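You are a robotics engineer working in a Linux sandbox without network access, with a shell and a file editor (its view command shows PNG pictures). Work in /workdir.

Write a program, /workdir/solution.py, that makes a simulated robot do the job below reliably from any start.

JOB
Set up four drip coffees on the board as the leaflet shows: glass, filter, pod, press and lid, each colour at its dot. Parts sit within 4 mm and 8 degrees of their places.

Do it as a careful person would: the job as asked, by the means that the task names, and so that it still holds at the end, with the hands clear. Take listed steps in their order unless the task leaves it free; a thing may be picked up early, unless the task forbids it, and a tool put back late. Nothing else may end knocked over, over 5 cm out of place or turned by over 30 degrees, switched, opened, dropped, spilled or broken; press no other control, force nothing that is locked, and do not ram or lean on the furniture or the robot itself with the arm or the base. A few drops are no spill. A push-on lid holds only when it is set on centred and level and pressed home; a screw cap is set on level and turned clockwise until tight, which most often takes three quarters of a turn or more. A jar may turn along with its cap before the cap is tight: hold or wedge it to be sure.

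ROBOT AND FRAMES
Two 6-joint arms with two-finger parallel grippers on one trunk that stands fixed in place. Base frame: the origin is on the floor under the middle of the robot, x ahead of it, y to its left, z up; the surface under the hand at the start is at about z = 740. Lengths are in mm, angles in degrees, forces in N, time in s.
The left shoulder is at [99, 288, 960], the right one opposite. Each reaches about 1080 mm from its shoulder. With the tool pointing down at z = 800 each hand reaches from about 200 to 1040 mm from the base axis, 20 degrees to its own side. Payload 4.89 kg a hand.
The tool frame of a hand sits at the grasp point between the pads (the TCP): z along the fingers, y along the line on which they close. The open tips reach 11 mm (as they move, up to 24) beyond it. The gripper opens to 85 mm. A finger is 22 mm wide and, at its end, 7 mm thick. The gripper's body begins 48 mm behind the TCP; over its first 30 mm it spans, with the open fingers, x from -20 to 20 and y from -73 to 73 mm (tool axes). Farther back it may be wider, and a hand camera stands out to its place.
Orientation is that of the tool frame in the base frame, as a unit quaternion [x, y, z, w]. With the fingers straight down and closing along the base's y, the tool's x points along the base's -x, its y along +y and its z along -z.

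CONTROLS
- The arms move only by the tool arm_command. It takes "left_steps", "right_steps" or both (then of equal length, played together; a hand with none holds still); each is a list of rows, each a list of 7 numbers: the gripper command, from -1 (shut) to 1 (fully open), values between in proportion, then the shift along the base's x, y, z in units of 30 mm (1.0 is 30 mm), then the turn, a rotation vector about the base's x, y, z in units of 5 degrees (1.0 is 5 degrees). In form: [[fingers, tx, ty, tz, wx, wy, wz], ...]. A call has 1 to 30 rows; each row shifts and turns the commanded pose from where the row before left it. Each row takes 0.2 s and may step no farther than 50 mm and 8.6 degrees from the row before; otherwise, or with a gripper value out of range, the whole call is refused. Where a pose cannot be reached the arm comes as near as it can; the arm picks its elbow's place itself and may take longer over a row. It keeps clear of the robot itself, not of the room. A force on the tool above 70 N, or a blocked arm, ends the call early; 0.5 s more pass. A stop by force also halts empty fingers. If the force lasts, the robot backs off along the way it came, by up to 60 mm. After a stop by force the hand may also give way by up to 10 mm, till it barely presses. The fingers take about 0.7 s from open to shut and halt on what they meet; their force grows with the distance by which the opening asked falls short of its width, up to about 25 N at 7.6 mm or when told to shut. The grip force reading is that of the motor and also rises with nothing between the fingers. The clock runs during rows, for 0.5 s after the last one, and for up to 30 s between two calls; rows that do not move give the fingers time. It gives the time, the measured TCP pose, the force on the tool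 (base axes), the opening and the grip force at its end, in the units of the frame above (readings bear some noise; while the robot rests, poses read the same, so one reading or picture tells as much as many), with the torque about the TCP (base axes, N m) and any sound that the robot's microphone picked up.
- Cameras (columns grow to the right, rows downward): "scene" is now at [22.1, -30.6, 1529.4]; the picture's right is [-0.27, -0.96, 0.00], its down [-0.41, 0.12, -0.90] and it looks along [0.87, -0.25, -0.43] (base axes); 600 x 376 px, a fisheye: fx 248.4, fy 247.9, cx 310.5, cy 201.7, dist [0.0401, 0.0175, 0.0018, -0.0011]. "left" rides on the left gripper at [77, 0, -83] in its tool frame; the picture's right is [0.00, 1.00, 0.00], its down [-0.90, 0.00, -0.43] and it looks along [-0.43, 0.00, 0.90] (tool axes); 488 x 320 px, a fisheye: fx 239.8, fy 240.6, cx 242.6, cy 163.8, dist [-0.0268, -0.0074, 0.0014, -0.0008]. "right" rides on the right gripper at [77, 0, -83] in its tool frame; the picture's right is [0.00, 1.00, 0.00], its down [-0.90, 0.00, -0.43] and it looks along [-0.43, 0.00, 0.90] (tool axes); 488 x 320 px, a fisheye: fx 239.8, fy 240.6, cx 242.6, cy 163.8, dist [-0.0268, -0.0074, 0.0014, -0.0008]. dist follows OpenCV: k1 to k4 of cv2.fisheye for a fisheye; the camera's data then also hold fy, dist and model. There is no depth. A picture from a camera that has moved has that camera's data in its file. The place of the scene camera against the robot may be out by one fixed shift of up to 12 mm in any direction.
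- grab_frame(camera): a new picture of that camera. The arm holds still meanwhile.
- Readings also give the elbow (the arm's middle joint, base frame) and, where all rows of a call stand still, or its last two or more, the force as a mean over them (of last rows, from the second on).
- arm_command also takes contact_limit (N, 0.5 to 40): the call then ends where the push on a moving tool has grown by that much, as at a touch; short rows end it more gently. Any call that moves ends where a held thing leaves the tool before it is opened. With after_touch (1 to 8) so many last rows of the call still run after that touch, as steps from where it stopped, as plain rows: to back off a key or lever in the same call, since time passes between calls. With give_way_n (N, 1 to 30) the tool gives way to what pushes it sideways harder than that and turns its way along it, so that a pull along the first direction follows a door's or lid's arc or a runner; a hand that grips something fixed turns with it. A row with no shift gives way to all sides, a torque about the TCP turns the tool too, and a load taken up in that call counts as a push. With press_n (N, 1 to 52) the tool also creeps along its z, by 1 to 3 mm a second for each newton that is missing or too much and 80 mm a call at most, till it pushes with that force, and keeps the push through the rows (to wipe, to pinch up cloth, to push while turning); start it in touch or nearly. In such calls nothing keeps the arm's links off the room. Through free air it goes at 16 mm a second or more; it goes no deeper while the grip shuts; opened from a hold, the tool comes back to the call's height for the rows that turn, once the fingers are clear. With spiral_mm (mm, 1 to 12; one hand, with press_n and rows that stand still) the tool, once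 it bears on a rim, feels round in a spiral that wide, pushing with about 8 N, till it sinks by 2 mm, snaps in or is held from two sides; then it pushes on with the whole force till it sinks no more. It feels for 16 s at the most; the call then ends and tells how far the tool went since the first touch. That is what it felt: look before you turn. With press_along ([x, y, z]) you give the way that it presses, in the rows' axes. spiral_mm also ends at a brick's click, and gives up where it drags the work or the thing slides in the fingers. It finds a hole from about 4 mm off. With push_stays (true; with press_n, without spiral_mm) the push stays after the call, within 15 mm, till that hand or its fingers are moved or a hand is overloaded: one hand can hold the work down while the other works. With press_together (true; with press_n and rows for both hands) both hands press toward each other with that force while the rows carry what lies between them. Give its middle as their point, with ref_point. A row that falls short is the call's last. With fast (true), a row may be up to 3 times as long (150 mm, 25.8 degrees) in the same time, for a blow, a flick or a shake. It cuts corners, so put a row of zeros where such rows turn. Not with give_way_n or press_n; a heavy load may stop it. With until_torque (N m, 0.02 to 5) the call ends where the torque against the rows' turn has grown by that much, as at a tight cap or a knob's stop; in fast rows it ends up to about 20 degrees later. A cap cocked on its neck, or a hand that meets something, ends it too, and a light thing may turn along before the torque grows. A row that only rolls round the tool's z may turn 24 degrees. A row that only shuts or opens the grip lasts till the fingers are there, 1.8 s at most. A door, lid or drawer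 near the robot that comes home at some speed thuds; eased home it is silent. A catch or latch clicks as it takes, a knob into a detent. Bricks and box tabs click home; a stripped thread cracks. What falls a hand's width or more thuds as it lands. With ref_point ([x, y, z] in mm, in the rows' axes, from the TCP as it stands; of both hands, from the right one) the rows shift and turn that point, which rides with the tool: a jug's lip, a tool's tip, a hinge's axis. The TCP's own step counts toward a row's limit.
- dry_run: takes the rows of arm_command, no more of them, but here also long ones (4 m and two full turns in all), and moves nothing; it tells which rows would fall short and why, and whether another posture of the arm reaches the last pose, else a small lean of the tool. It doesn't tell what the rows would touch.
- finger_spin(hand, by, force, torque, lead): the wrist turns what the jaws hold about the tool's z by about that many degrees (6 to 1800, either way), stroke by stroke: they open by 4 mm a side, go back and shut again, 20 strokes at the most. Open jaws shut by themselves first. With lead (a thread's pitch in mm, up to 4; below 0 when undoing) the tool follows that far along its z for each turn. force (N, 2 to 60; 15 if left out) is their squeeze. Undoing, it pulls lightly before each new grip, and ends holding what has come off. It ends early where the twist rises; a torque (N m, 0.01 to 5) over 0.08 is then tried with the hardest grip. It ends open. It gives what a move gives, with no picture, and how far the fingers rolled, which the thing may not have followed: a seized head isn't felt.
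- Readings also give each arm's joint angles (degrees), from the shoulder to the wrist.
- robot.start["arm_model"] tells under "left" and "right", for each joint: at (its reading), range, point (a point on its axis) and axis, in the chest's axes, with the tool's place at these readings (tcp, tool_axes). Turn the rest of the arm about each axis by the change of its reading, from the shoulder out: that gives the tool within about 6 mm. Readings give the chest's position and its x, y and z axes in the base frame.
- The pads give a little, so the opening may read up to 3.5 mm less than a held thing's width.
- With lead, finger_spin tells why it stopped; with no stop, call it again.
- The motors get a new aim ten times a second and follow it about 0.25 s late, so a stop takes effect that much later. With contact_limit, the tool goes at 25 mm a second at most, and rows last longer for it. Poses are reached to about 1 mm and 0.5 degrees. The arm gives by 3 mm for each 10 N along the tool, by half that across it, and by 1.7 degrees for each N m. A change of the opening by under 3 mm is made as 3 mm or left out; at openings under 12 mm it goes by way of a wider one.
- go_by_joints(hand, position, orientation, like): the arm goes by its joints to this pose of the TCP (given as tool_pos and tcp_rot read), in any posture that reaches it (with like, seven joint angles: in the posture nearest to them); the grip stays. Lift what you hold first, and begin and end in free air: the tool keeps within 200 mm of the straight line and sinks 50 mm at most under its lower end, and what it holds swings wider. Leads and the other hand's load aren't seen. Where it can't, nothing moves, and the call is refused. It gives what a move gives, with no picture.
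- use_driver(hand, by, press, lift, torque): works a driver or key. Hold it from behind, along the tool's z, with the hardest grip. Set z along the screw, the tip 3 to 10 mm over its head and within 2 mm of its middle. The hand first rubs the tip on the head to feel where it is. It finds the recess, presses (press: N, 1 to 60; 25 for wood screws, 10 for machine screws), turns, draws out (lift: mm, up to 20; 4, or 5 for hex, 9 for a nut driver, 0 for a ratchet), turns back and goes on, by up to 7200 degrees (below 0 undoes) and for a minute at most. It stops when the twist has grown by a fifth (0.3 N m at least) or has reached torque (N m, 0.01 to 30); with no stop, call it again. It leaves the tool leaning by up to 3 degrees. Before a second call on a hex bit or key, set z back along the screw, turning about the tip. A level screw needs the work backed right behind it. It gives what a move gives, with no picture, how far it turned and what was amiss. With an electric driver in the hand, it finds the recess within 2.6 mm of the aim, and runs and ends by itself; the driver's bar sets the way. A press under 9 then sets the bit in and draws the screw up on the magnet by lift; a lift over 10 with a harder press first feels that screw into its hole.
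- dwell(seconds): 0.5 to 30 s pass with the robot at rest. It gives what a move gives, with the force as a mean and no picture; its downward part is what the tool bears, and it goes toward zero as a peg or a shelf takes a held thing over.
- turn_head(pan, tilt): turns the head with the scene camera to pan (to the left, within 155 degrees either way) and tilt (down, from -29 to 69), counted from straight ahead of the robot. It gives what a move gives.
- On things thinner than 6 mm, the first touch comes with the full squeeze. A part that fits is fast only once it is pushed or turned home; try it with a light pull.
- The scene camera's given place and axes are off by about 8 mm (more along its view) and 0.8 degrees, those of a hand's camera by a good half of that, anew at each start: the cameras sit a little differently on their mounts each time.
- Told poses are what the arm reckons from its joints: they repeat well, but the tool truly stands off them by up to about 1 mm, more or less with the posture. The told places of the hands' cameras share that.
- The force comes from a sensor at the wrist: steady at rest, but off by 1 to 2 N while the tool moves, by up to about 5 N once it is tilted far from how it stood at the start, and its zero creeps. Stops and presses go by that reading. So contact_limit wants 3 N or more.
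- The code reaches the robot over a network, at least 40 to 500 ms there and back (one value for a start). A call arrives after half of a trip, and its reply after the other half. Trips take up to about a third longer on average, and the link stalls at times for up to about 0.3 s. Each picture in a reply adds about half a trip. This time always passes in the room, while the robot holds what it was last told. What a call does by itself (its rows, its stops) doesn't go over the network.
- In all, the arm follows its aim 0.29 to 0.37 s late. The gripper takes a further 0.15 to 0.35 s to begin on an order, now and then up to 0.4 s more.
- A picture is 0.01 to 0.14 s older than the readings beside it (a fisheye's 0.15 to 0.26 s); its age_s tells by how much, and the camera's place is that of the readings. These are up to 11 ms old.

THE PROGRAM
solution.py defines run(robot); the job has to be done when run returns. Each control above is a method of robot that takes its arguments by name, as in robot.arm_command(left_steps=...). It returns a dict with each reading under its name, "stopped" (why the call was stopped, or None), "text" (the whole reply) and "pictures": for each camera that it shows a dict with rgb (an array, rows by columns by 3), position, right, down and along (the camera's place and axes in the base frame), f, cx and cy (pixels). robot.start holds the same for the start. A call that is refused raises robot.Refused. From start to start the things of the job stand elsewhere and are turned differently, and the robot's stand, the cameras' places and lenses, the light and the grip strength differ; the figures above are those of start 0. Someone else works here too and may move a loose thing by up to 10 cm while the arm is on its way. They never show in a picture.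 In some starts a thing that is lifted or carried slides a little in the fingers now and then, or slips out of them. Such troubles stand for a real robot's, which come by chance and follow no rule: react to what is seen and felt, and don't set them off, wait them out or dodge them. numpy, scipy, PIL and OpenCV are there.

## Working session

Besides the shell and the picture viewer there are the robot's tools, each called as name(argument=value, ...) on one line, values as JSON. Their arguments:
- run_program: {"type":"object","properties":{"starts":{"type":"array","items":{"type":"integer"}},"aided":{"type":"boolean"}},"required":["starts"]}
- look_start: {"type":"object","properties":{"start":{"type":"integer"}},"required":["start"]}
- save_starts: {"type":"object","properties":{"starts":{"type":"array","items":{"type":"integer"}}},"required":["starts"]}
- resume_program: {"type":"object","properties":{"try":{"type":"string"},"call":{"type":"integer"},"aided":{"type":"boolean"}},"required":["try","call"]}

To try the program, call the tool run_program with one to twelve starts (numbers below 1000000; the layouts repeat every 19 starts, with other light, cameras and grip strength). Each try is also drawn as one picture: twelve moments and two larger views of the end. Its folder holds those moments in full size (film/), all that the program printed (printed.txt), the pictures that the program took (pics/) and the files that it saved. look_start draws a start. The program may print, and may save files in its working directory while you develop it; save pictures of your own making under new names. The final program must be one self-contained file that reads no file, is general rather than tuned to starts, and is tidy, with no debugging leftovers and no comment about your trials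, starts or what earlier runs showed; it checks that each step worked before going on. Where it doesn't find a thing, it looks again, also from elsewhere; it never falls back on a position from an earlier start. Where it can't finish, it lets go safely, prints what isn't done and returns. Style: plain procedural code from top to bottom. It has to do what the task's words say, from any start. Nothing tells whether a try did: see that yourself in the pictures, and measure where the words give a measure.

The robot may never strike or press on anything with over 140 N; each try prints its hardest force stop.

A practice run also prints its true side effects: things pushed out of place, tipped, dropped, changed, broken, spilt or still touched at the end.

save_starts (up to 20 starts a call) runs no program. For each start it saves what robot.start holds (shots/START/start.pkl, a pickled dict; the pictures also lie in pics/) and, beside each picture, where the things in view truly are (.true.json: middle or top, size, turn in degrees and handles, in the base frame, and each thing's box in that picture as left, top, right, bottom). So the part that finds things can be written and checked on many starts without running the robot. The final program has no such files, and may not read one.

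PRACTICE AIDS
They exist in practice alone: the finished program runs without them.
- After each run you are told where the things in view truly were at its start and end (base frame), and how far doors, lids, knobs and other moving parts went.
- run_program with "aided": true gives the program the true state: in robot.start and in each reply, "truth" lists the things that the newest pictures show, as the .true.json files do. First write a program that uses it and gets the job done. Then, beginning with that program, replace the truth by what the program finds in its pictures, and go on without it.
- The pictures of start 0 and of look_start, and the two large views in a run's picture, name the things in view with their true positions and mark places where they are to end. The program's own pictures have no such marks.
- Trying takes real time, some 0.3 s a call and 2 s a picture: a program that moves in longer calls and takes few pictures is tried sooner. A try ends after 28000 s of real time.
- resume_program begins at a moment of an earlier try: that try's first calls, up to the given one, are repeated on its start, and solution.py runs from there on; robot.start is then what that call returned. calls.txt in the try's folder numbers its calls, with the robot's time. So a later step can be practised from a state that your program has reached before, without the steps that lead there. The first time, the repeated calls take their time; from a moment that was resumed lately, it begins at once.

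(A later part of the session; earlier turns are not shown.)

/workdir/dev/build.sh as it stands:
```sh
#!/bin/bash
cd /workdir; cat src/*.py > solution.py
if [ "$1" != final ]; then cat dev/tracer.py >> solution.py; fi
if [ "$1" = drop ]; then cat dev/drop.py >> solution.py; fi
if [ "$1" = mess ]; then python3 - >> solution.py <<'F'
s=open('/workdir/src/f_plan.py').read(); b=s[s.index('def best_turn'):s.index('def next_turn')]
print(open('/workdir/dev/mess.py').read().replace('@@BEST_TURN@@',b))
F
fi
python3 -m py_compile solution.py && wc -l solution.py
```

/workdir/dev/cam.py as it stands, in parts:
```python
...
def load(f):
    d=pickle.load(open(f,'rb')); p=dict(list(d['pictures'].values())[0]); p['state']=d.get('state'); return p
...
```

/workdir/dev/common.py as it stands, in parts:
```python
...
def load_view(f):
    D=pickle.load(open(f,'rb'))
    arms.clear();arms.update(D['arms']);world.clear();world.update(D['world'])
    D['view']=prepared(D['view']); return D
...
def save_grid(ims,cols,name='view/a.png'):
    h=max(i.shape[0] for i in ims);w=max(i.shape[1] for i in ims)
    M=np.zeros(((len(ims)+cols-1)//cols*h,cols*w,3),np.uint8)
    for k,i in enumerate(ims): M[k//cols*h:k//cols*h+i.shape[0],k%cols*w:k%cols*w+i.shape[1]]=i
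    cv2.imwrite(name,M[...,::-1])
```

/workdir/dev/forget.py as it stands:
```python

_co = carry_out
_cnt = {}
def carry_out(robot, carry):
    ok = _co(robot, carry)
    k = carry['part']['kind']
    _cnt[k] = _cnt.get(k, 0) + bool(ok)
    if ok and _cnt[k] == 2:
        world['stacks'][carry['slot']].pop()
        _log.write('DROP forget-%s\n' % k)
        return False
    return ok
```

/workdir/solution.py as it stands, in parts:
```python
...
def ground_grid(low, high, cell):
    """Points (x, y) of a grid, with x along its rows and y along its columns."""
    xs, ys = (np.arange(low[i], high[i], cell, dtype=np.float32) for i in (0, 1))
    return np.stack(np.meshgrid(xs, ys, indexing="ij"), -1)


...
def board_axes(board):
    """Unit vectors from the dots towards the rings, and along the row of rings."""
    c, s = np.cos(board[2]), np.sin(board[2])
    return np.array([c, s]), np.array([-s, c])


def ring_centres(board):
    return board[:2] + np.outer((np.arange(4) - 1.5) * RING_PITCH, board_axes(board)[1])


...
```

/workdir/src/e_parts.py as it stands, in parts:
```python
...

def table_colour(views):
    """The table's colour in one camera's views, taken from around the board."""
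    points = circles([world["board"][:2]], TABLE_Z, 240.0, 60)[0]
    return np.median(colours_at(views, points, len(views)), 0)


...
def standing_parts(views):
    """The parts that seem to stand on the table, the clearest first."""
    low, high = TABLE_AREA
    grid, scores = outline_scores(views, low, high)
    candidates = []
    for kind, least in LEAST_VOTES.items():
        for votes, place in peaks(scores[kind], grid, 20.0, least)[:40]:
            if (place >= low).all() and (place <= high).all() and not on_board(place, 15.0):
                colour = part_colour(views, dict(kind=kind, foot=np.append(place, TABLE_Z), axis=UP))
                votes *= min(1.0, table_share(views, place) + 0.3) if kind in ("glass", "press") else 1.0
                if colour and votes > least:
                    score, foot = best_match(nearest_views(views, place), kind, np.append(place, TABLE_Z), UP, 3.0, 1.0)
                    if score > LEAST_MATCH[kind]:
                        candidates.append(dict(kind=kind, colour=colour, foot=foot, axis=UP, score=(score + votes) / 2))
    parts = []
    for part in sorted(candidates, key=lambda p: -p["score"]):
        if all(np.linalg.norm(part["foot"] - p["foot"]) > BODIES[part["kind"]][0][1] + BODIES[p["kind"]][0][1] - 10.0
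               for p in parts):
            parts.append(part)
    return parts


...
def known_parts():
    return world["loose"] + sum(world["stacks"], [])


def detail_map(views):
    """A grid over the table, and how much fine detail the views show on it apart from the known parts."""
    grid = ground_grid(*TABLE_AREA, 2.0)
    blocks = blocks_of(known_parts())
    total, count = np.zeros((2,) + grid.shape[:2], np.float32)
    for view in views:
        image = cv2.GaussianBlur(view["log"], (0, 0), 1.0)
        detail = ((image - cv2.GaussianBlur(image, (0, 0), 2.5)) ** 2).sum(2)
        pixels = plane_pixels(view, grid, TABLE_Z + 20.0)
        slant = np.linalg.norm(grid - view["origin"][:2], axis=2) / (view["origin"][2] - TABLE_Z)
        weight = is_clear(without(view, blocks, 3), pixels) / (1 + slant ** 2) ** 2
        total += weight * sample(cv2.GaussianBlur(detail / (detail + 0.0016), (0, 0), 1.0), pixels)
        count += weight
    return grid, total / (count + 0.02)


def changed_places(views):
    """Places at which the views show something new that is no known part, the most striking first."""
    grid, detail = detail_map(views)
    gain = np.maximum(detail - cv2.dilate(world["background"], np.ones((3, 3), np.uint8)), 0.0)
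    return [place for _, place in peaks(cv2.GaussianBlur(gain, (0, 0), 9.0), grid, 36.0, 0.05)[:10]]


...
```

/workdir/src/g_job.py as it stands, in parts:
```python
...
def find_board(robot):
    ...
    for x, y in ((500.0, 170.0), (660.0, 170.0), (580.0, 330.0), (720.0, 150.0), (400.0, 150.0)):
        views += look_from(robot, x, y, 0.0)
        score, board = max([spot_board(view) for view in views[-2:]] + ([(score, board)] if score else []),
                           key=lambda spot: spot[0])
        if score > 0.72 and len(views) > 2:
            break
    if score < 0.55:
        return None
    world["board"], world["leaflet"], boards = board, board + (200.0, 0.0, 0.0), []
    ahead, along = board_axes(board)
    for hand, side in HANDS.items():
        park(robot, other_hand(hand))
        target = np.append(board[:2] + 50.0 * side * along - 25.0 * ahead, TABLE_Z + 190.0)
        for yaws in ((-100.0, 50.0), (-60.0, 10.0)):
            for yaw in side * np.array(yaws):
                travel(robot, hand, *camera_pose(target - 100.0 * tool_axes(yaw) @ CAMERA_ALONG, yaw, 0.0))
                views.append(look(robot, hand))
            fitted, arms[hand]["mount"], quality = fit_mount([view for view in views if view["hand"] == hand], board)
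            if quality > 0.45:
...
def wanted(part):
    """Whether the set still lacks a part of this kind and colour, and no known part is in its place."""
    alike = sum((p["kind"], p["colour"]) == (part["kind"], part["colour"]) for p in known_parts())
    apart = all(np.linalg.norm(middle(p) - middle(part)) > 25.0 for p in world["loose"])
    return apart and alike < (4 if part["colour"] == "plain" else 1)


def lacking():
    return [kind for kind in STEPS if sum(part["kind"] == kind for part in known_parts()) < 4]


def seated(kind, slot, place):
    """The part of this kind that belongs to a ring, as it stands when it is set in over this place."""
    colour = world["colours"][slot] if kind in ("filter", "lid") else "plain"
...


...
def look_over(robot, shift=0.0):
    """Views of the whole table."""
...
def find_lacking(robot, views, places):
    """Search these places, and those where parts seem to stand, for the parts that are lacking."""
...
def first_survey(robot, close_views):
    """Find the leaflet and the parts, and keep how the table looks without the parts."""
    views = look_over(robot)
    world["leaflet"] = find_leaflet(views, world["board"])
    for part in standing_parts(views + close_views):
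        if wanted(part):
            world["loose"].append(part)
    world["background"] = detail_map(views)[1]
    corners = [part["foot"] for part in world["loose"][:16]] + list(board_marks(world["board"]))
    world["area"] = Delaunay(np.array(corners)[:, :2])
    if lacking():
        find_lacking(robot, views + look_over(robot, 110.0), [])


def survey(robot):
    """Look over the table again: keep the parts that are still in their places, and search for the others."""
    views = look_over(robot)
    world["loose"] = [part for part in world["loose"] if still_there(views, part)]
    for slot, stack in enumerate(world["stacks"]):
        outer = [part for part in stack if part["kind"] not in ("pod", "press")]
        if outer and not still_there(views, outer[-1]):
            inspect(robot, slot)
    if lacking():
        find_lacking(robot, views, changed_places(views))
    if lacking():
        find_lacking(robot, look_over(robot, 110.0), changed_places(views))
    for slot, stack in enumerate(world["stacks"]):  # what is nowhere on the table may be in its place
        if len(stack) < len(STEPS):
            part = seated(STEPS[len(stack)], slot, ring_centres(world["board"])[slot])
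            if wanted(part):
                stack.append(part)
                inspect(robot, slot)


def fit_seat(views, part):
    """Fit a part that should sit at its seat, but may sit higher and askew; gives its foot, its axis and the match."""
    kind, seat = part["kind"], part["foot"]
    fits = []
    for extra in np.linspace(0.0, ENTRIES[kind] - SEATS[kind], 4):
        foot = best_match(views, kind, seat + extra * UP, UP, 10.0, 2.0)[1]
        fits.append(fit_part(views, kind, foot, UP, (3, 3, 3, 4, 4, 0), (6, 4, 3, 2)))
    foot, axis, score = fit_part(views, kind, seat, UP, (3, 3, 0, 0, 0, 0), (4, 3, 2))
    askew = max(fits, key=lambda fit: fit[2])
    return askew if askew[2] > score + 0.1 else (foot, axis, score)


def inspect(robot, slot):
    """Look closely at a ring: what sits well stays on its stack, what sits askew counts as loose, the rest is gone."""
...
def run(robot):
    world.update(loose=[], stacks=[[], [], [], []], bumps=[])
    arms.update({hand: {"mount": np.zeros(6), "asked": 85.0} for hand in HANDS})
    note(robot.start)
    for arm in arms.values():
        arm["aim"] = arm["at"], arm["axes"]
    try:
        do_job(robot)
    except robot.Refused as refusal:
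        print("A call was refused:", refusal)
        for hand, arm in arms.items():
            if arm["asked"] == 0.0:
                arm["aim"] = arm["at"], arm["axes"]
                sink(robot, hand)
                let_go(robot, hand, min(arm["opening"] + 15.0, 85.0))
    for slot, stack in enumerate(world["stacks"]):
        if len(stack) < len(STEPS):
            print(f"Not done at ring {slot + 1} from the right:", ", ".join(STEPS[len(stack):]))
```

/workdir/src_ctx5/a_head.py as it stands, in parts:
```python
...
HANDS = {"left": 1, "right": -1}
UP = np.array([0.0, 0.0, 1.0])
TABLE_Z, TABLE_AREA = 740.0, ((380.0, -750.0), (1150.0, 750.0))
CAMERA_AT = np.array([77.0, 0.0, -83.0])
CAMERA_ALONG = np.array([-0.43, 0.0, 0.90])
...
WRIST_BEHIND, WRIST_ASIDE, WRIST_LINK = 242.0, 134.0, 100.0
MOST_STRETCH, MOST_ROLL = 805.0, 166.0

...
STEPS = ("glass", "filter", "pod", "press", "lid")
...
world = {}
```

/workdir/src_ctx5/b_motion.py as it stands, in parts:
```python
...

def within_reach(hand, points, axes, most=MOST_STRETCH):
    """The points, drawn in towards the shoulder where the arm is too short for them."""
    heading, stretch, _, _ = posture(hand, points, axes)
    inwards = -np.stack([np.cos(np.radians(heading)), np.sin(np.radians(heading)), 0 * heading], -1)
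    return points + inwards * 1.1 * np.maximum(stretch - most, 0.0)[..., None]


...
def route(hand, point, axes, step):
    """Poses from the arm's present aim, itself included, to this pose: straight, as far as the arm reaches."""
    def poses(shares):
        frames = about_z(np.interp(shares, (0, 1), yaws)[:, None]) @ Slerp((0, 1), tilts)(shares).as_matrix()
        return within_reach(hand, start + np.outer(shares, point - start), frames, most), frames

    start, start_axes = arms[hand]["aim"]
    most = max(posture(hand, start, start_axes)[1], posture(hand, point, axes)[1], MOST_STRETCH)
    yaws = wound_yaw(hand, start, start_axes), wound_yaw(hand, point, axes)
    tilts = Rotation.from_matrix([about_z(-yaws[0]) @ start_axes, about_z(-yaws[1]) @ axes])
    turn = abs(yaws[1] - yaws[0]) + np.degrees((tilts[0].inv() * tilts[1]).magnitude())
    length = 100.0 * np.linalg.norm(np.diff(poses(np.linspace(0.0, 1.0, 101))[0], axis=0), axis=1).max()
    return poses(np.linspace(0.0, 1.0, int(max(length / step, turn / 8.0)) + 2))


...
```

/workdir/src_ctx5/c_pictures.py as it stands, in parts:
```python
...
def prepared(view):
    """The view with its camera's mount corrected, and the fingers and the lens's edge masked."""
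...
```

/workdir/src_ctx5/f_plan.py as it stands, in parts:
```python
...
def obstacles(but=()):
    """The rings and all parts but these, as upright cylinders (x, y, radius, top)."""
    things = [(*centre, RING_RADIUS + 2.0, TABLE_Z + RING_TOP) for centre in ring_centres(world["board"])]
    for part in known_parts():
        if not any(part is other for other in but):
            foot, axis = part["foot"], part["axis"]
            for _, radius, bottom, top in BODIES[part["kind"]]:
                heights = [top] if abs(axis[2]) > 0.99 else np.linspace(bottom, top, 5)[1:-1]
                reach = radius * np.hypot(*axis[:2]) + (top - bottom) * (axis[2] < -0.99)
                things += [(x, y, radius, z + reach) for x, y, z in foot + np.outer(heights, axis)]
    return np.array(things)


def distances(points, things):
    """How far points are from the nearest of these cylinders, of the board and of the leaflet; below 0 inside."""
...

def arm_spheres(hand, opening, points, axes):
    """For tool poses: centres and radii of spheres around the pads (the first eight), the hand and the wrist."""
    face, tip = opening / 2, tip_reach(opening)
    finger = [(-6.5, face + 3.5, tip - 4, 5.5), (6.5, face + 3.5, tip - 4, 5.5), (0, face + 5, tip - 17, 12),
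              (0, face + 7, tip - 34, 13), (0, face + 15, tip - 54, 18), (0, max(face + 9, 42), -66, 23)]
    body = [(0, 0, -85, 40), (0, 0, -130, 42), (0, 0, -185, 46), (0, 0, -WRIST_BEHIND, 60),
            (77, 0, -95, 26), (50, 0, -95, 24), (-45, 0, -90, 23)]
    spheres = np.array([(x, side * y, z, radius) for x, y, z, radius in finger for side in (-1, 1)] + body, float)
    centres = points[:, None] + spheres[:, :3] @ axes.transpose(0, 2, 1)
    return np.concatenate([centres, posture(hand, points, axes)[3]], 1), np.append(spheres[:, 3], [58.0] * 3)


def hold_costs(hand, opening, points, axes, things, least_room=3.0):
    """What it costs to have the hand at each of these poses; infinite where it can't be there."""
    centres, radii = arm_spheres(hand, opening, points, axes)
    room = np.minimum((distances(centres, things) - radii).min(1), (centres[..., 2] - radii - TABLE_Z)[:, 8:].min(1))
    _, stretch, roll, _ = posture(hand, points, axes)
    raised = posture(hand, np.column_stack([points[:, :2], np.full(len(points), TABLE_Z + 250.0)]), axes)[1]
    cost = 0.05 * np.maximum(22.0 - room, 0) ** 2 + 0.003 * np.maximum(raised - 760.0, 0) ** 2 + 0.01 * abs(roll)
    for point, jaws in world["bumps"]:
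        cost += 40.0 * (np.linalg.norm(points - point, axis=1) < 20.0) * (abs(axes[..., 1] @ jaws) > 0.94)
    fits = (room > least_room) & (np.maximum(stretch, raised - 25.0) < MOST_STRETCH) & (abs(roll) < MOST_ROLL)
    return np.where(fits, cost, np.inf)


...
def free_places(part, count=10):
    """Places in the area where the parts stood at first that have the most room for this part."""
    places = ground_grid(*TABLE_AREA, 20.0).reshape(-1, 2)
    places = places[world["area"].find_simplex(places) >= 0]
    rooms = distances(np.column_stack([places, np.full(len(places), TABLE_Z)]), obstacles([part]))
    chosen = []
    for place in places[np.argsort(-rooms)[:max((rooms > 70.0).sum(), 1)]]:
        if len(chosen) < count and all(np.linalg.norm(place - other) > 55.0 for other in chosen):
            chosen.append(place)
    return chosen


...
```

View /workdir/view/a.png

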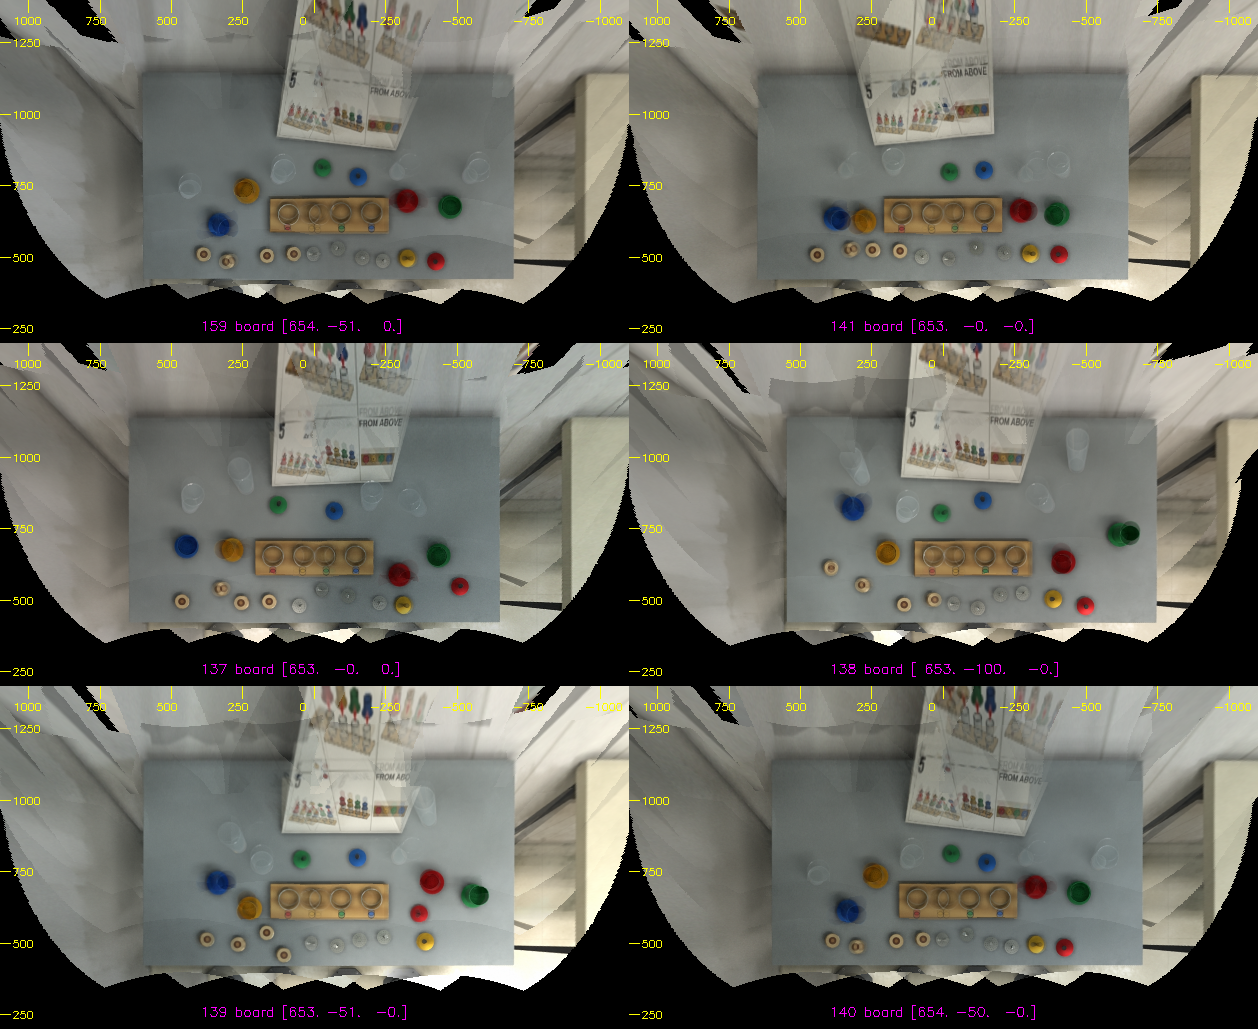

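```bash
cd /workdir && cat > dev/tmp.py <<'F'
exec(open('/workdir/dev/common.py').read())
ims=[]
for n in (82,101,103):
    D=load_view('runs/016_start159/v%04d.pkl'%n); v=D['view']; ims.append(v['rgb'])
    c,r=arm_spheres('left',85.,v['tool'][None],v['axes'][None])
    print(n,v['tool'],np.round(c[0,:,1]+r))
save_grid(ims,2)
import collections
B=collections.Counter()
for d in sorted(glob.glob('runs/0*')):
    fs=sorted(glob.glob(d+'/v*.pkl'))
    if len(fs)<30: continue
    D=pickle.load(open(fs[25],'rb')); b=D['world']['board']; B[tuple(np.round(b/[5,10,1])*[5,10,1])]+=1
print(B)
F
python3 dev/tmp.py; sed -n 1,128p src/d_board.py
```

```text
82 [568.9 459.6 965.8] [419. 511. 419. 511. 424. 519. 423. 522. 420. 535. 431. 534. 499. 501.
 505. 519. 485. 483. 482. 484. 548. 611.]
101 [416.4 777.7 866.8] [764. 814. 753. 803. 764. 815. 764. 817. 764. 826. 773. 828. 817. 819.
 823. 836. 738. 759. 838. 747. 780. 813.]
103 [388.  784.7 862.1] [821. 772. 810. 761. 822. 771. 822. 769. 829. 767. 828. 773. 816. 813.
 811. 819. 736. 757. 836. 729. 761. 792.]
Counter({(np.float64(655.0), np.float64(-0.0), np.float64(-0.0)): 13, (np.float64(655.0), np.float64(-100.0), np.float64(0.0)): 8, (np.float64(655.0), np.float64(-50.0), np.float64(-0.0)): 8, (np.float64(755.0), np.float64(50.0), np.float64(0.0)): 7, (np.float64(705.0), np.float64(50.0), np.float64(0.0)): 6, (np.float64(755.0), np.float64(-100.0), np.float64(0.0)): 3, (np.float64(705.0), np.float64(-100.0), np.float64(-0.0)): 3, (np.float64(755.0), np.float64(-50.0), np.float64(0.0)): 3, (np.float64(655.0), np.float64(50.0), np.float64(0.0)): 2, (np.float64(805.0), np.float64(-0.0), np.float64(0.0)): 2, (np.float64(650.0), np.float64(50.0), np.float64(-0.0)): 1, (np.float64(800.0), np.float64(-0.0), np.float64(-0.0)): 1, (np.float64(650.0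), np.float64(-100.0), np.float64(0.0)): 1})


# ---------------------------------------------------------------- the board and the cameras' mounts

def board_axes(board):
    """Unit vectors from the dots towards the rings, and along the row of rings."""
    c, s = np.cos(board[2]), np.sin(board[2])
    return np.array([c, s]), np.array([-s, c])


def ring_centres(board):
    return board[:2] + np.outer((np.arange(4) - 1.5) * RING_PITCH, board_axes(board)[1])


def dot_centres(board):
    return ring_centres(board) - DOT_AHEAD * board_axes(board)[0]


def circles(centres, z, radius, count):
    """Points and tangents of level circles."""
    angle = np.arange(count) * 2 * np.pi / count
    out = np.stack([np.cos(angle), np.sin(angle), 0 * angle], 1)
    points = np.concatenate([np.append(centre, z) + radius * out for centre in centres])
    return points, np.tile(np.cross(UP, out), (len(centres), 1))


def board_curves(view, board, rings=True):
    curves = [(view, *circles(dot_centres(board), TABLE_Z + BOARD_TOP, DOT_RADIUS, 20), "dark line")]
    if rings:
        curves.append((view, *circles(ring_centres(board), TABLE_Z + RING_TOP, RING_RADIUS, 32), "grey line"))
    return curves


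def circle_score(view, grid, z, radius):
    """For each grid point: how well the edges on the plane z follow a circle around it (-1 to 1)."""
    cell = grid[1, 0, 0] - grid[0, 0, 0]
    pixels = plane_pixels(view, grid, z)
    image = cv2.GaussianBlur(sample(view["log"], pixels), (0, 0), 0.8)
    gx, gy = np.gradient(image, axis=0), np.gradient(image, axis=1)
    scale = is_clear(view, pixels) / ((gx * gx + gy * gy).sum(2) + 0.001)
    half = int(radius / cell) + 4
    dx, dy = np.mgrid[-half:half + 1, -half:half + 1] * cell
    band = np.exp(-0.5 * ((np.hypot(dx, dy) - radius) / 2.0) ** 2)
    angle = 2 * np.arctan2(dy, dx)
    return sum(cv2.filter2D((field * scale).astype(np.float32), -1, band * wave / band.sum(),
                            borderType=cv2.BORDER_CONSTANT)
               for field, wave in (((gx * gx - gy * gy).sum(2), np.cos(angle)), (2 * (gx * gy).sum(2), np.sin(angle))))


def spot_board(view):
    """Rough board pose (x, y, turn in radians) in one view, with its score."""
    cell, low = 2.0, view["origin"][:2] - (200.0, 450.0)
    grid = ground_grid(low, low + (600.0, 900.0), cell)
    dots = circle_score(view, grid, TABLE_Z + BOARD_TOP, DOT_RADIUS)
    rings = circle_score(view, grid, TABLE_Z + RING_TOP, RING_RADIUS)
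    best = (0.0, None)
    for (_, dot), turn, index in itertools.product(peaks(dots, grid, 30.0, 0.3)[:10], range(-60, 61), range(4)):
        board = np.array([0.0, 0.0, np.radians(turn)])
        board[:2] = dot - dot_centres(board)[index]
        score = (sample(dots, (dot_centres(board) - low)[:, ::-1] / cell).mean()
                 + sample(rings, (ring_centres(board) - low)[:, ::-1] / cell).mean()) / 2
        if score > best[0]:
            best = (score, board)
    return best


def board_marks(board):
    """The middles of the four dots and of the four rings' tops."""
    return np.column_stack([np.vstack([dot_centres(board), ring_centres(board)]),
                            TABLE_Z + np.repeat([BOARD_TOP, RING_TOP], 4)])


def spot_marks(view, board):
    """The pixels at which the board's marks show, given its rough pose, and how sure each of them is."""
    pixels, sure = [], []
    for mark, radius in zip(board_marks(board), np.repeat([DOT_RADIUS, RING_RADIUS], 4)):
        grid = ground_grid(mark[:2] - 70.0, mark[:2] + 70.0, 1.0)
        score = circle_score(view, grid, mark[2], radius) * (np.linalg.norm(grid - mark[:2], axis=2) < 30.0)
        pixels.append(project(view, np.append(grid[np.unravel_index(score.argmax(), score.shape)], mark[2])))
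        sure.append(score.max() > 0.55)
    return np.array(pixels), np.array(sure)


def fit_mount(views, board):
    """Fit the board's pose and one camera's mount error; also gives the quality of the fit."""
    def prior(v):
        return np.concatenate([v[3:6] / 10.0, v[6:] / 0.02])

    def misses(v):
        return np.concatenate([((project(mounted(view, v[3:]), board_marks(v[:3])) - pixels)[sure]).ravel()
                               for view, (pixels, sure) in zip(views, marks)] + [2.0 * prior(v)])

    def curves(v):
        return [curve for view in views for curve in board_curves(mounted(view, v[3:]), v[:3])]

    marks = [spot_marks(view, board) for view in views]
    rough = least_squares(misses, [*board, 0, 0, 0, 0, 0, 0], loss="soft_l1", x_scale="jac").x
    values, quality = fit_curves(curves, rough, prior, (3, 3, 2, 2))
    return values[:3], values[3:], quality


def fit_board(views, board):
    """Fit the board's pose to calibrated views; also gives the quality of the fit."""
    def curves(v):
        return [curve for view in views for curve in board_curves(view, v)]

    return fit_curves(curves, board, lambda v: (v - board) / (4.0, 4.0, 0.002), (4, 3, 2))


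def find_leaflet(views, board):
    """The pose (x, y, turn in radians) of the middle of the white leaflet's foot, which stands behind the board."""
    cell, low = 3.0, board[:2] + (60.0, -480.0)
    grid = ground_grid(low, low + (400.0, 960.0), cell)
    total, count = np.zeros(grid.shape[:2], np.float32), np.full(grid.shape[:2], 1e-3, np.float32)
    for view in views:
        pixels = plane_pixels(view, grid, TABLE_Z + 2.0)
        near = is_clear(view, pixels) & (np.linalg.norm(grid - view["origin"][:2], axis=2) < 550.0)
        table = np.log(arms[view["hand"]]["table"].min() + 20.0)
        total += near * np.float32(sample(view["log"], pixels).min(2) - table)
        count += near
    light, best = np.clip(total / count, 0.0, 0.3), (-1.0, None)
    for turn in np.radians(np.arange(-25.0, 25.0, 0.5)):
        places = board[:2] + (grid - board[:2]) @ np.array(board_axes((0.0, 0.0, turn)))
        turned = sample(light, (places - low)[..., ::-1] / cell)
        score = cv2.blur(turned[4:] - turned[:-4], (int(2 * LEAFLET_HALF / cell), 3), borderType=cv2.BORDER_CONSTANT)
        if score.max() > best[0]:
            best = (score.max(), np.append(places[2:-2][np.unravel_index(score.argmax(), score.shape)], turn))
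    return best[1]
```

View /workdir/view/a.png

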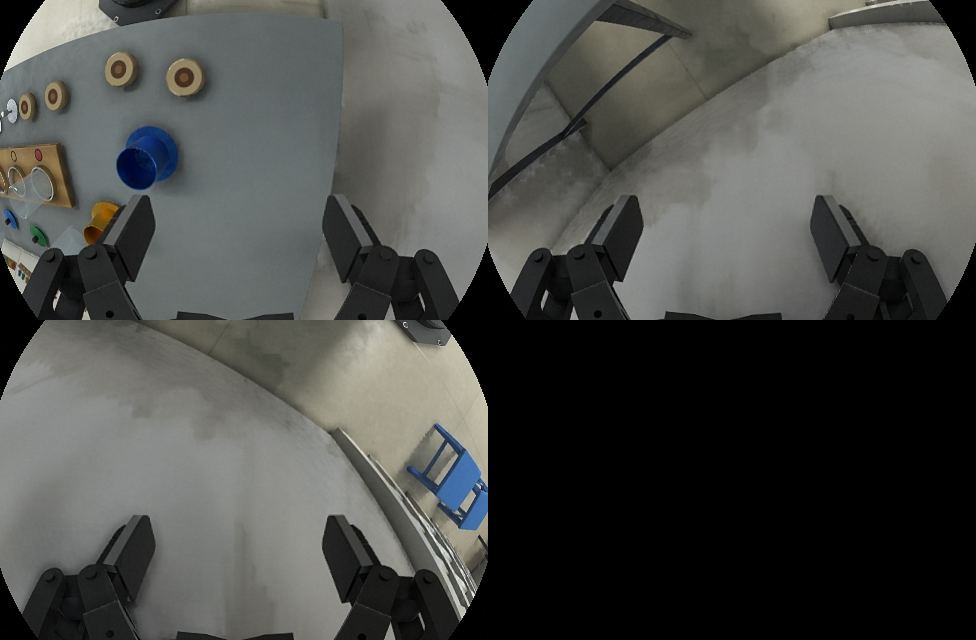

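```bash
cd /workdir && grep -n "TABLE_AREA" src/*.py && python3 - <<'F'
def sub(p,old,new,n=1):
    s=open(p).read(); assert s.count(old)==n,(p,old,s.count(old)); open(p,'w').write(s.replace(old,new))
sub('src/a_head.py','''TABLE_Z, TABLE_AREA = 740.0, ((380.0, -750.0), (1150.0, 750.0))
''','''# The table's height, its corners around the board, and how far from its middle the room is free to either side.
TABLE_Z, TABLE_CORNERS, FREE_ASIDE = 740.0, ((-220.0, -640.0), (480.0, 640.0)), 835.0
''')
sub('src/a_head.py','MOST_STRETCH, MOST_ROLL = 805.0, 166.0','MOST_REACH, MOST_STRETCH, MOST_ROLL = 1150.0, 805.0, 166.0')
# move arm_spheres to the motion section
s=open('src/f_plan.py').read(); a=s.index('def arm_spheres'); b=s.index('def hold_costs'); sph=s[a:b]
open('src/f_plan.py','w').write(s[:a]+s[b:])
sub('src/b_motion.py','def within_reach(',sph+'''def side_room(centres, radii):
    """For each pose: how far its spheres stay clear of the walls that may stand beyond the table's ends."""
    return FREE_ASIDE - (abs(centres[..., 1] - world["middle"]) + radii).max(1)


def within_reach(''')
sub('src/b_motion.py','''to this pose: straight, as far as the arm reaches."""''','''to this pose: straight, as far as reach and room allow."""''')
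sub('src/b_motion.py','''        return within_reach(hand, start + np.outer(shares, point - start), frames, most), frames
''','''        points = within_reach(hand, start + np.outer(shares, point - start), frames, most)
        points[:, 1] += HANDS[hand] * np.minimum(side_room(*arm_spheres(hand, 85.0, points, frames)), 0.0)
        return points, frames
''')
sub('src/f_plan.py','''    room = np.minimum((distances(centres, things) - radii).min(1), (centres[..., 2] - radii - TABLE_Z)[:, 8:].min(1))
''','''    room = np.minimum((distances(centres, things) - radii).min(1), (centres[..., 2] - radii - TABLE_Z)[:, 8:].min(1))
    room = np.minimum(room, side_room(centres, radii))
''')
sub('src/f_plan.py','ground_grid(*TABLE_AREA, 20.0)','ground_grid(*table_area(), 20.0)')
sub('src/f_plan.py','''    """The rings and all parts but these, as upright cylinders (x, y, radius, top)."""''','''    """The rings and all known and supposed parts but these, as upright cylinders (x, y, radius, top)."""''')
sub('src/f_plan.py','    for part in known_parts():\n','    for part in known_parts() + list(world["supposed"].values()):\n')
sub('src/e_parts.py','low, high = TABLE_AREA','low, high = table_area()')
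sub('src/e_parts.py','ground_grid(*TABLE_AREA, 2.0)','ground_grid(*table_area(), 2.0)')
sub('src/e_parts.py','def table_colour(views):','''def table_area():
    """The corners of the table's top, as far as the arms reach."""
    return np.minimum(world["board"][:2] + TABLE_CORNERS, MOST_REACH)


def table_colour(views):''')
sub('src/g_job.py','''    world["board"], world["leaflet"], boards = board, board + (200.0, 0.0, 0.0), []
    ahead, along = board_axes(board)
''','''    world.update(board=board, middle=board[1], leaflet=board + (200.0, 0.0, 0.0))
    (ahead, along), boards = board_axes(board), []
''')
sub('src/g_job.py','world.update(loose=[], stacks=[[], [], [], []], bumps=[])','world.update(middle=0.0, loose=[], stacks=[[], [], [], []], supposed={}, bumps=[])')
s=open('src/g_job.py').read(); a=s.index('''    if lacking():
        find_lacking(robot, views, changed_places(views))'''); b=s.index('def fit_seat')
s=s[:a]+'''    if lacking():
        search(robot, views)


'''+s[b:]
s=s.replace('def survey(robot):','''def search(robot, views):
    """Look for the lacking parts on the table, and last on the stacks, where the hands leave room for them till then."""
    for slot, (stack, ring) in enumerate(zip(world["stacks"], ring_centres(world["board"]))):
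        if len(stack) < len(STEPS) and wanted(seated(STEPS[len(stack)], slot, ring)):
            world["supposed"][slot] = seated(STEPS[len(stack)], slot, ring)
    places = changed_places(views)
    find_lacking(robot, views, places)
    if lacking():
        find_lacking(robot, look_over(robot, 110.0), places)
    for slot, part in world["supposed"].items():
        if wanted(part):
            world["stacks"][slot].append(part)
            inspect(robot, slot)
    world["supposed"] = {}


def survey(robot):''')
open('src/g_job.py','w').write(s)
F
dev/build.sh final; awk 'length>120' solution.py; cat dev/drop.py; grep -n "def survey" -A16 src/g_job.py
```

```text
src/a_head.py:16:TABLE_Z, TABLE_AREA = 740.0, ((380.0, -750.0), (1150.0, 750.0))
src/e_parts.py:216:    low, high = TABLE_AREA
src/e_parts.py:377:    grid = ground_grid(*TABLE_AREA, 2.0)
src/f_plan.py:114:    places = ground_grid(*TABLE_AREA, 20.0).reshape(-1, 2)
1580 solution.py
    """Look for the lacking parts on the table, and last on the stacks, where the hands leave room for them till then."""


# ================= practice harness: lets go of parts in mid-air to practise the recovery
MOST_ROUNDS, MOST_SETBACKS = 150, 30
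_put = put
_dr = {'rng': None, 'n': 0, 'done': set()}
def put(robot, hand, load, axes, slot):
    if _dr['rng'] is None: _dr['rng'] = np.random.default_rng(int(abs(world['board'][0] * 1000)))
    rng = _dr['rng']; key = (load['kind'], slot)
    if key not in _dr['done'] and rng.random() < 0.3 and arms[hand]['at'][0] < 900:
        _dr['done'].add(key)
        point = np.append(ring_centres(world['board'])[slot], TABLE_Z + ENTRIES[load['kind']]) - axes @ load['foot']
        start, ax = arms[hand]['aim']
        share = rng.uniform(0.1, 0.8) if rng.random() < 0.5 else 0.0
        h = travel_height(hand, point, axes, load) if share else min(travel_height(hand, point, axes, load), start[2] + 110)
        at = np.append((start + share * (point - start))[:2], h)
        yaw = np.degrees(np.arctan2(-ax[0, 1], ax[1, 1])); lean = np.degrees(np.arcsin(-ax[2, 0]))
        for _ in range(30):
            to = tool_axes(yaw + rng.uniform(-70, 70), rng.choice([-1, 1]) * rng.uniform(25, 54))
            if abs(np.degrees(np.arcsin(-to[2, 0])) - lean) > 30 and hold_costs(hand, 85.0, at[None], to[None], obstacles(), 20.0)[0] < np.inf: break
        else: to = ax
        if move(robot, {hand: (within_reach(hand, np.append(start[:2], h), ax), ax)}) and move(robot, {hand: (within_reach(hand, at, to), to)}):
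            set_fingers(robot, hand, 85.0)
            _log.write('DROP %s at %s\n' % (load['kind'], _fmt(at)))
        holding(robot, hand)
        return None
    _dr['done'].add(key)
    return _put(robot, hand, load, axes, slot)
154:def survey(robot):
155-    """Look over the table again: keep the parts that are still in their places, and search for the others."""
156-    views = look_over(robot)
157-    world["loose"] = [part for part in world["loose"] if still_there(views, part)]
158-    for slot, stack in enumerate(world["stacks"]):
159-        outer = [part for part in stack if part["kind"] not in ("pod", "press")]
160-        if outer and not still_there(views, outer[-1]):
161-            inspect(robot, slot)
162-    if lacking():
163-        search(robot, views)
164-
165-
166-def fit_seat(views, part):
167-    """Fit a part that should sit at its seat, but may sit higher and askew; gives its foot, its axis and the match."""
168-    kind, seat = part["kind"], part["foot"]
169-    fits = []
170-    for extra in np.linspace(0.0, ENTRIES[kind] - SEATS[kind], 4):
```

```bash
cd /workdir && sed -i 's/"""Look for the lacking parts on the table, and last on the stacks, where the hands leave room for them till then."""/"""Look for the lacking parts on the table, then on the stacks; the hands leave room for them there."""/' src/g_job.py && sed -i "s/world.clear();world.update(D\['world'\])/world.clear();world.update(supposed={},middle=D['world'].get('board',[0,0])[1]);world.update(D['world'])/" dev/common.py && cat > dev/t_first.py <<'F'
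exec(open('/workdir/dev/common.py').read())
from multiprocessing import Pool
def job(d):
    fs=sorted(glob.glob(d+'/v*.pkl'))[:30]
    Ds=[pickle.load(open(f,'rb')) for f in fs]
    k=[i for i,D in enumerate(Ds) if D['caller']=='take']
    if not k or k[0]<16: return ''
    k=k[0]; D=load_view(fs[k]); old=world['loose']+[D['loc']['part']]
    V=[prepared(x['view']) for x in Ds[k-16:k]]
    world['loose']=[]; rest=[]
    for p in standing_parts(V[4:]+V[:4]):
        (world['loose'] if wanted(p) else rest).append(p)
    e=max(min([np.linalg.norm(p['foot']-q['foot']) for q in world['loose'] if (q['kind'],q['colour'])==(p['kind'],p['colour'])]+[999]) for p in old)
    return '%s n%d e%.1f low%.2f rest%s'%(d[-3:],len(world['loose']),e,min(p['score'] for p in world['loose']),['%s%.2f'%(p['kind'][:2],p['score']) for p in rest[:2]])
print('; '.join(Pool(2).map(job,sorted(glob.glob('runs/01[234]*')+glob.glob('runs/009*')))))
F
time python3 dev/t_first.py
```

```text
111 n20 e1.1 low0.58 rest[]; 112 n20 e3.3 low0.54 rest[]; 113 n20 e2.6 low0.63 rest[]; 114 n20 e3.2 low0.63 rest[]; 115 n20 e2.8 low0.52 rest[]; 116 n20 e2.7 low0.62 rest[]; 117 n20 e2.9 low0.62 rest[]; 118 n20 e4.0 low0.52 rest[]; 119 n20 e1.7 low0.53 rest[]; 120 n20 e1.9 low0.56 rest[]; 121 n20 e1.3 low0.68 rest[]; 122 n20 e1.7 low0.64 rest[]; 129 n20 e0.8 low0.51 rest[]; 130 n20 e1.0 low0.56 rest[]; 131 n20 e1.0 low0.55 rest[]; 132 n20 e0.9 low0.61 rest[]; 133 n20 e0.8 low0.58 rest[]; 134 n20 e1.2 low0.48 rest[]; 135 n20 e0.9 low0.62 rest[]; 136 n20 e0.9 low0.63 rest[]; 137 n20 e0.8 low0.57 rest[]; 138 n20 e0.8 low0.67 rest[]; 139 n20 e1.4 low0.65 rest[]; 140 n20 e1.3 low0.63 rest[]; 141 n20 e1.1 low0.57 rest[]; 142 n20 e0.8 low0.59 rest[]; 143 n20 e1.0 low0.41 rest[]; 144 n20 e1.0 low0.52 rest[]; 145 n20 e1.3 low0.69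 rest[]; 146 n20 e0.9 low0.61 rest[]; 147 n20 e0.9 low0.55 rest[]; 148 n20 e0.9 low0.48 rest[]; 149 n20 e2.1 low0.56 rest[]; ; 151 n20 e1.2 low0.58 rest[]; 152 n20 e1.1 low0.63 rest[]; 153 n20 e1.4 low0.57 rest[]; 154 n20 e1.2 low0.62 rest[]; 155 n20 e1.5 low0.53 rest[]; 156 n20 e0.8 low0.43 rest[]
real	7m12.737s
user	13m3.911s
sys	0m22.992s
```

```bash
cd /workdir && dev/build.sh && cat dev/forget.py >> solution.py && python3 -m py_compile solution.py && awk 'length>120' src/*.py; grep -n "supposed\|side_room\|table_area" src/*.py
```

```text
1662 solution.py
src/b_motion.py:46:def side_room(centres, radii):
src/b_motion.py:69:        points[:, 1] += HANDS[hand] * np.minimum(side_room(*arm_spheres(hand, 85.0, points, frames)), 0.0)
src/e_parts.py:183:def table_area():
src/e_parts.py:221:    low, high = table_area()
src/e_parts.py:382:    grid = ground_grid(*table_area(), 2.0)
src/f_plan.py:6:    """The rings and all known and supposed parts but these, as upright cylinders (x, y, radius, top)."""
src/f_plan.py:8:    for part in known_parts() + list(world["supposed"].values()):
src/f_plan.py:37:    room = np.minimum(room, side_room(centres, radii))
src/f_plan.py:103:    places = ground_grid(*table_area(), 20.0).reshape(-1, 2)
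src/g_job.py:142:            world["supposed"][slot] = seated(STEPS[len(stack)], slot, ring)
src/g_job.py:147:    for slot, part in world["supposed"].items():
src/g_job.py:151:    world["supposed"] = {}
src/g_job.py:403:    world.update(middle=0.0, loose=[], stacks=[[], [], [], []], supposed={}, bumps=[])
```

run_program(starts=[159,141])

```text
start 159: the program ran to its end; ended at 1696 s after 1000 calls; force stops 0; side effects: none; picture: runs/017_start159/film.png
truly, at the start (base frame, mm): coffee glass middle [783.0, 125.0, 783.0], turned 146.0 degrees; drip filter middle [693.0, -325.0, 771.0], turned -93.0 degrees; coffee pod middle [506.0, 391.0, 749.0], turned 160.0 degrees; filter press middle [510.0, 3.0, 756.0], turned -101.0 degrees; filter lid middle [483.0, -426.0, 754.0], turned -159.0 degrees; coffee glass middle [793.0, -289.0, 783.0], turned 151.0 degrees; drip filter middle [730.0, 232.0, 771.0], turned -97.0 degrees; coffee pod middle [486.0, 299.0, 749.0], turned -68.0 degrees; filter press middle [528.0, -84.0, 756.0], turned 44.0 degrees; filter lid middle [494.0, -325.0, 754.0], turned -94.0 degrees; coffee glass middle [727.0, 442.0, 783.0], turned -152.0 degrees; drip filter middle [673.0, -475.0, 771.0], turned -108.0 degrees; coffee pod middle [505.0, 164.0, 749.0], turned 28.0 degrees; filter press middle [496.0, -168.0, 756.0], turned -94.0 degrees; filter lid middle [808.0, -31.0, 754.0], turned 118.0 degrees; coffee glass middle [780.0, -543.0, 783.0], turned -154.0 degrees
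truly, at the end (base frame, mm): coffee glass middle [652.0, 97.0, 801.0], turned 146.0 degrees; drip filter middle [652.0, 98.0, 867.0], turned -63.0 degrees; filter lid middle [653.0, 97.0, 906.0], turned -107.0 degrees; coffee glass middle [653.0, -98.0, 801.0], turned -171.0 degrees; drip filter middle [652.0, -2.0, 867.0], turned -120.0 degrees; filter lid middle [652.0, -1.0, 906.0], turned -60.0 degrees; coffee glass middle [653.0, -2.0, 801.0], turned 123.0 degrees; drip filter middle [653.0, -99.0, 867.0], turned -67.0 degrees; filter lid middle [653.0, -99.0, 906.0], turned 117.0 degrees; coffee glass middle [653.0, -197.0, 801.0], turned -122.0 degrees; drip filter middle [654.0, -198.0, 867.0], turned -140.0 degrees; filter lid middle [653.0, -197.0, 906.0], turned 82.0 degrees

start 141: the program ran to its end; ended at 1532 s after 871 calls; force stops 0; side effects: none; picture: runs/017_start141/film.png
truly, at the start (base frame, mm): coffee glass middle [811.0, 174.0, 783.0], turned 116.0 degrees; drip filter middle [661.0, -272.0, 771.0], turned -7.0 degrees; coffee pod middle [505.0, 441.0, 749.0], turned -73.0 degrees; filter press middle [503.0, 76.0, 756.0], turned -74.0 degrees; filter lid middle [507.0, -408.0, 754.0], turned -96.0 degrees; coffee glass middle [786.0, -288.0, 783.0], turned 114.0 degrees; drip filter middle [627.0, 272.0, 771.0], turned -81.0 degrees; coffee pod middle [525.0, 321.0, 749.0], turned 129.0 degrees; filter press middle [495.0, -19.0, 756.0], turned 65.0 degrees; filter lid middle [512.0, -304.0, 754.0], turned -72.0 degrees; coffee glass middle [799.0, 342.0, 783.0], turned -11.0 degrees; drip filter middle [648.0, -402.0, 771.0], turned 19.0 degrees; coffee pod middle [526.0, 243.0, 749.0], turned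 -92.0 degrees; filter press middle [532.0, -117.0, 756.0], turned -96.0 degrees; filter lid middle [795.0, -25.0, 754.0], turned 153.0 degrees; coffee glass middle [800.0, -419.0, 783.0], turned 175.0 degrees
truly, at the end (base frame, mm): coffee glass middle [652.0, 49.0, 801.0], turned 90.0 degrees; drip filter middle [652.0, 148.0, 867.0], turned 53.0 degrees; filter press middle [503.0, 76.0, 756.0], turned -74.0 degrees; filter lid middle [507.0, -408.0, 754.0], turned -96.0 degrees; coffee glass middle [652.0, -49.0, 801.0], turned 152.0 degrees; drip filter middle [651.0, 48.0, 867.0], turned -104.0 degrees; filter press middle [495.0, -19.0, 756.0], turned 65.0 degrees; filter lid middle [512.0, -304.0, 754.0], turned -72.0 degrees; coffee glass middle [652.0, 147.0, 801.0], turned -34.0 degrees; drip filter middle [652.0, -48.0, 867.0], turned 58.0 degrees; coffee pod middle [652.0, 149.0, 872.0], turned -110.0 degrees; filter press middle [532.0, -117.0, 756.0], turned -96.0 degrees; coffee glass middle [652.0, -146.0, 801.0], turned -164.0 degrees; drip filter middle [652.0, -147.0, 867.0], turned -57.0 degrees; filter press middle [515.0, -215.0, 756.0], turned -86.0 degrees; filter lid middle [801.0, -145.0, 754.0], turned -30.0 degrees
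Not done at ring 1 from the right: pod, press, lid
Not done at ring 2 from the right: press, lid
Not done at ring 3 from the right: press, lid
Not done at ring 4 from the right: press, lid
```

```bash
cd /workdir && W=3000 python3 dev/summ.py runs/017_*; grep -n "fit_seat\|DROP\|> inspect\|> put\|next_carry" runs/017_start141/log.txt | sed -n 20,60p | cut -c1-220
```

```text
017_start141 END clock 1532 cpu 528 stacks [2, 3, 3, 3] lowers 12 | 
  DROP forget-glass #69, surv, insp, 
  DROP forget-filter #183, surv, ex#210:none!, ex#236:filter 0@658,64 s0.57!, ex#245:none!, insp, 
  DROP forget-pod #325, surv, ex#372:pod 90@626,176 s0.43!, ex#381:pod 180@655,-164 s0.52, insp, noturn, surv, ex#472:pod 177@647,163 s0.60, noturn, surv, ex#520:pod 177@648,163 s0.63, noturn, surv, ex#568:pod 177@648,163 s0.59, noturn, surv, ex#616:pod 176@648,163 s0.51, noturn, surv, ex#664:pod 180@645,166 s0.52, noturn, surv, ex#712:pod 180@648,163 s0.61, noturn, surv, ex#760:pod 180@647,162 s0.62, noturn, surv, ex#808:pod 180@609,181 s0.46!, ex#816:pod 180@689,-186 s0.41!, insp, surv, ex#868:pod 180@647,162 s0.62
017_start159 END clock 1696 cpu 405 stacks [5, 5, 5, 5] lowers 29 | 
  SLIP put glass #64, fail put glass #65, surv, ex#92:pod 0@460,162 s0.95, ex#101:glass 180@487,311 s0.34!, ex#126:glass 88@445,168 s0.35!, ex#134:glass 180@480,304 s0.34!, insp, insp, insp, 
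  DROP forget-glass #167, surv, ex#194:none!, ex#203:glass 88@501,266 s0.82, ex#212:glass 180@485,313 s0.44, T(glass 42>-42 c12), ex#250:glass 0@556,229 s0.73, T(glass -48>42 c67), fail take glass #275, surv, ex#302:none!, ex#310:glass 180@485,311 s0.38!, ex#333:none!, ex#342:none!, ex#351:none!, ex#351:glass 88@1175,-560 s0.33!, insp, 
  DROP forget-filter #393, surv, insp, 
  DROP forget-pod #512, surv, insp, 
  DROP forget-press #632, surv, ex#655:press 136@1121,-620 s0.42, fail put press #705, surv, ex#742:press 0@528,-84 s0.61, ex#746:press 122@1121,-336 s0.36!, ex#748:press 122@1126,-650 s0.45, fail put press #781, surv, ex#818:press 0@528,-85 s0.59, insp, 
  DROP forget-lid #897, surv, insp, surv
389:> put ( right {kind:filter colour:green foot:[1.9,0.0,51.4] axis:[0.006,-0.000,-1.000] score:0.89} yl(30,0.0) 1)
407:next_carry (filter (2)) -> {cost:1.09 hand:left part:{kind:filter colour:yellow foot:[626.6,273.6,740.0] axis:[0.000,0.000,1.000] score:0.83} slot:2 take:yl(-7,0.0) put:yl(-30,0.0)}
420:> put ( left {kind:filter colour:yellow foot:[-1.6,0.0,50.9] axis:[0.006,0.000,-1.000] score:0.83} yl(-30,0.0) 2)
438:next_carry (pod (0 1 2 3)) -> {cost:1.63 hand:left part:{kind:pod colour:plain foot:[522.6,322.6,740.0] axis:[0.000,0.000,1.000] score:0.81} slot:2 take:yl(45,0.0) put:yl(-22,0.0)}
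451:> put ( left {kind:pod colour:plain foot:[-1.6,-0.0,29.7] axis:[-0.001,-0.000,-1.000] score:0.81} yl(-22,0.0) 2)
470:next_carry (pod (0 1 3)) -> {cost:1.37 hand:left part:{kind:pod colour:plain foot:[502.6,441.6,740.0] axis:[0.000,0.000,1.000] score:0.77} slot:3 take:yl(22,0.0) put:yl(-15,0.0)}
483:> put ( left {kind:pod colour:plain foot:[-2.4,0.0,27.8] axis:[0.002,0.000,-1.000] score:0.77} yl(-15,0.0) 3)
502:DROP forget-pod
576:next_carry (pod (0 1 3)) -> {cost:1.01 hand:right part:{kind:pod colour:plain foot:[520.6,151.6,740.0] axis:[0.000,0.000,1.000] score:0.87} slot:1 take:yl(38,0.0) put:yl(22,0.0)}
590:> put ( right {kind:pod colour:plain foot:[-0.7,-0.0,29.5] axis:[0.006,-0.000,-1.000] score:0.87} yl(22,0.0) 1)
609:next_carry (pod (0 3)) -> {cost:0.68 hand:right part:{kind:pod colour:plain foot:[523.6,242.6,740.0] axis:[0.000,0.000,1.000] score:0.85} slot:3 take:yl(45,0.0) put:yl(38,0.0)}
622:> put ( right {kind:pod colour:plain foot:[-0.9,0.0,28.9] axis:[0.002,0.000,-1.000] score:0.85} yl(38,0.0) 3)
641:> inspect ( 3)
647: fit_seat ((view424 view426) {kind:pod colour:plain foot:[653.0,146.9,845.0] axis:[0.000,0.000,1.000]}) -> ([652.9,148.9,866.5] [0.036,-0.004,0.999] 0.96)
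649:next_carry (pod (0)) -> None
711:next_carry (pod (0)) -> None
774:next_carry (pod (0)) -> None
837:next_carry (pod (0)) -> None
900:next_carry (pod (0)) -> None
963:next_carry (pod (0)) -> None
1026:next_carry (pod (0)) -> None
1089:next_carry (pod (0)) -> None
1163: > inspect ( 0)
1169:  fit_seat ((view820 view822) {kind:pod colour:plain foot:[653.7,-147.4,845.0] axis:[0.000,0.000,1.000]}) -> ([649.5,-147.1,900.1] [0.055,-0.044,0.998] 0.56)
1170:  fit_seat ((view820 view822) {kind:filter colour:blue foot:[653.2,-148.6,836.1] axis:[0.000,0.000,1.000]}) -> ([651.8,-146.4,836.1] [0.000,0.000,1.000] 0.98)
1173:next_carry (pod (0)) -> None
```

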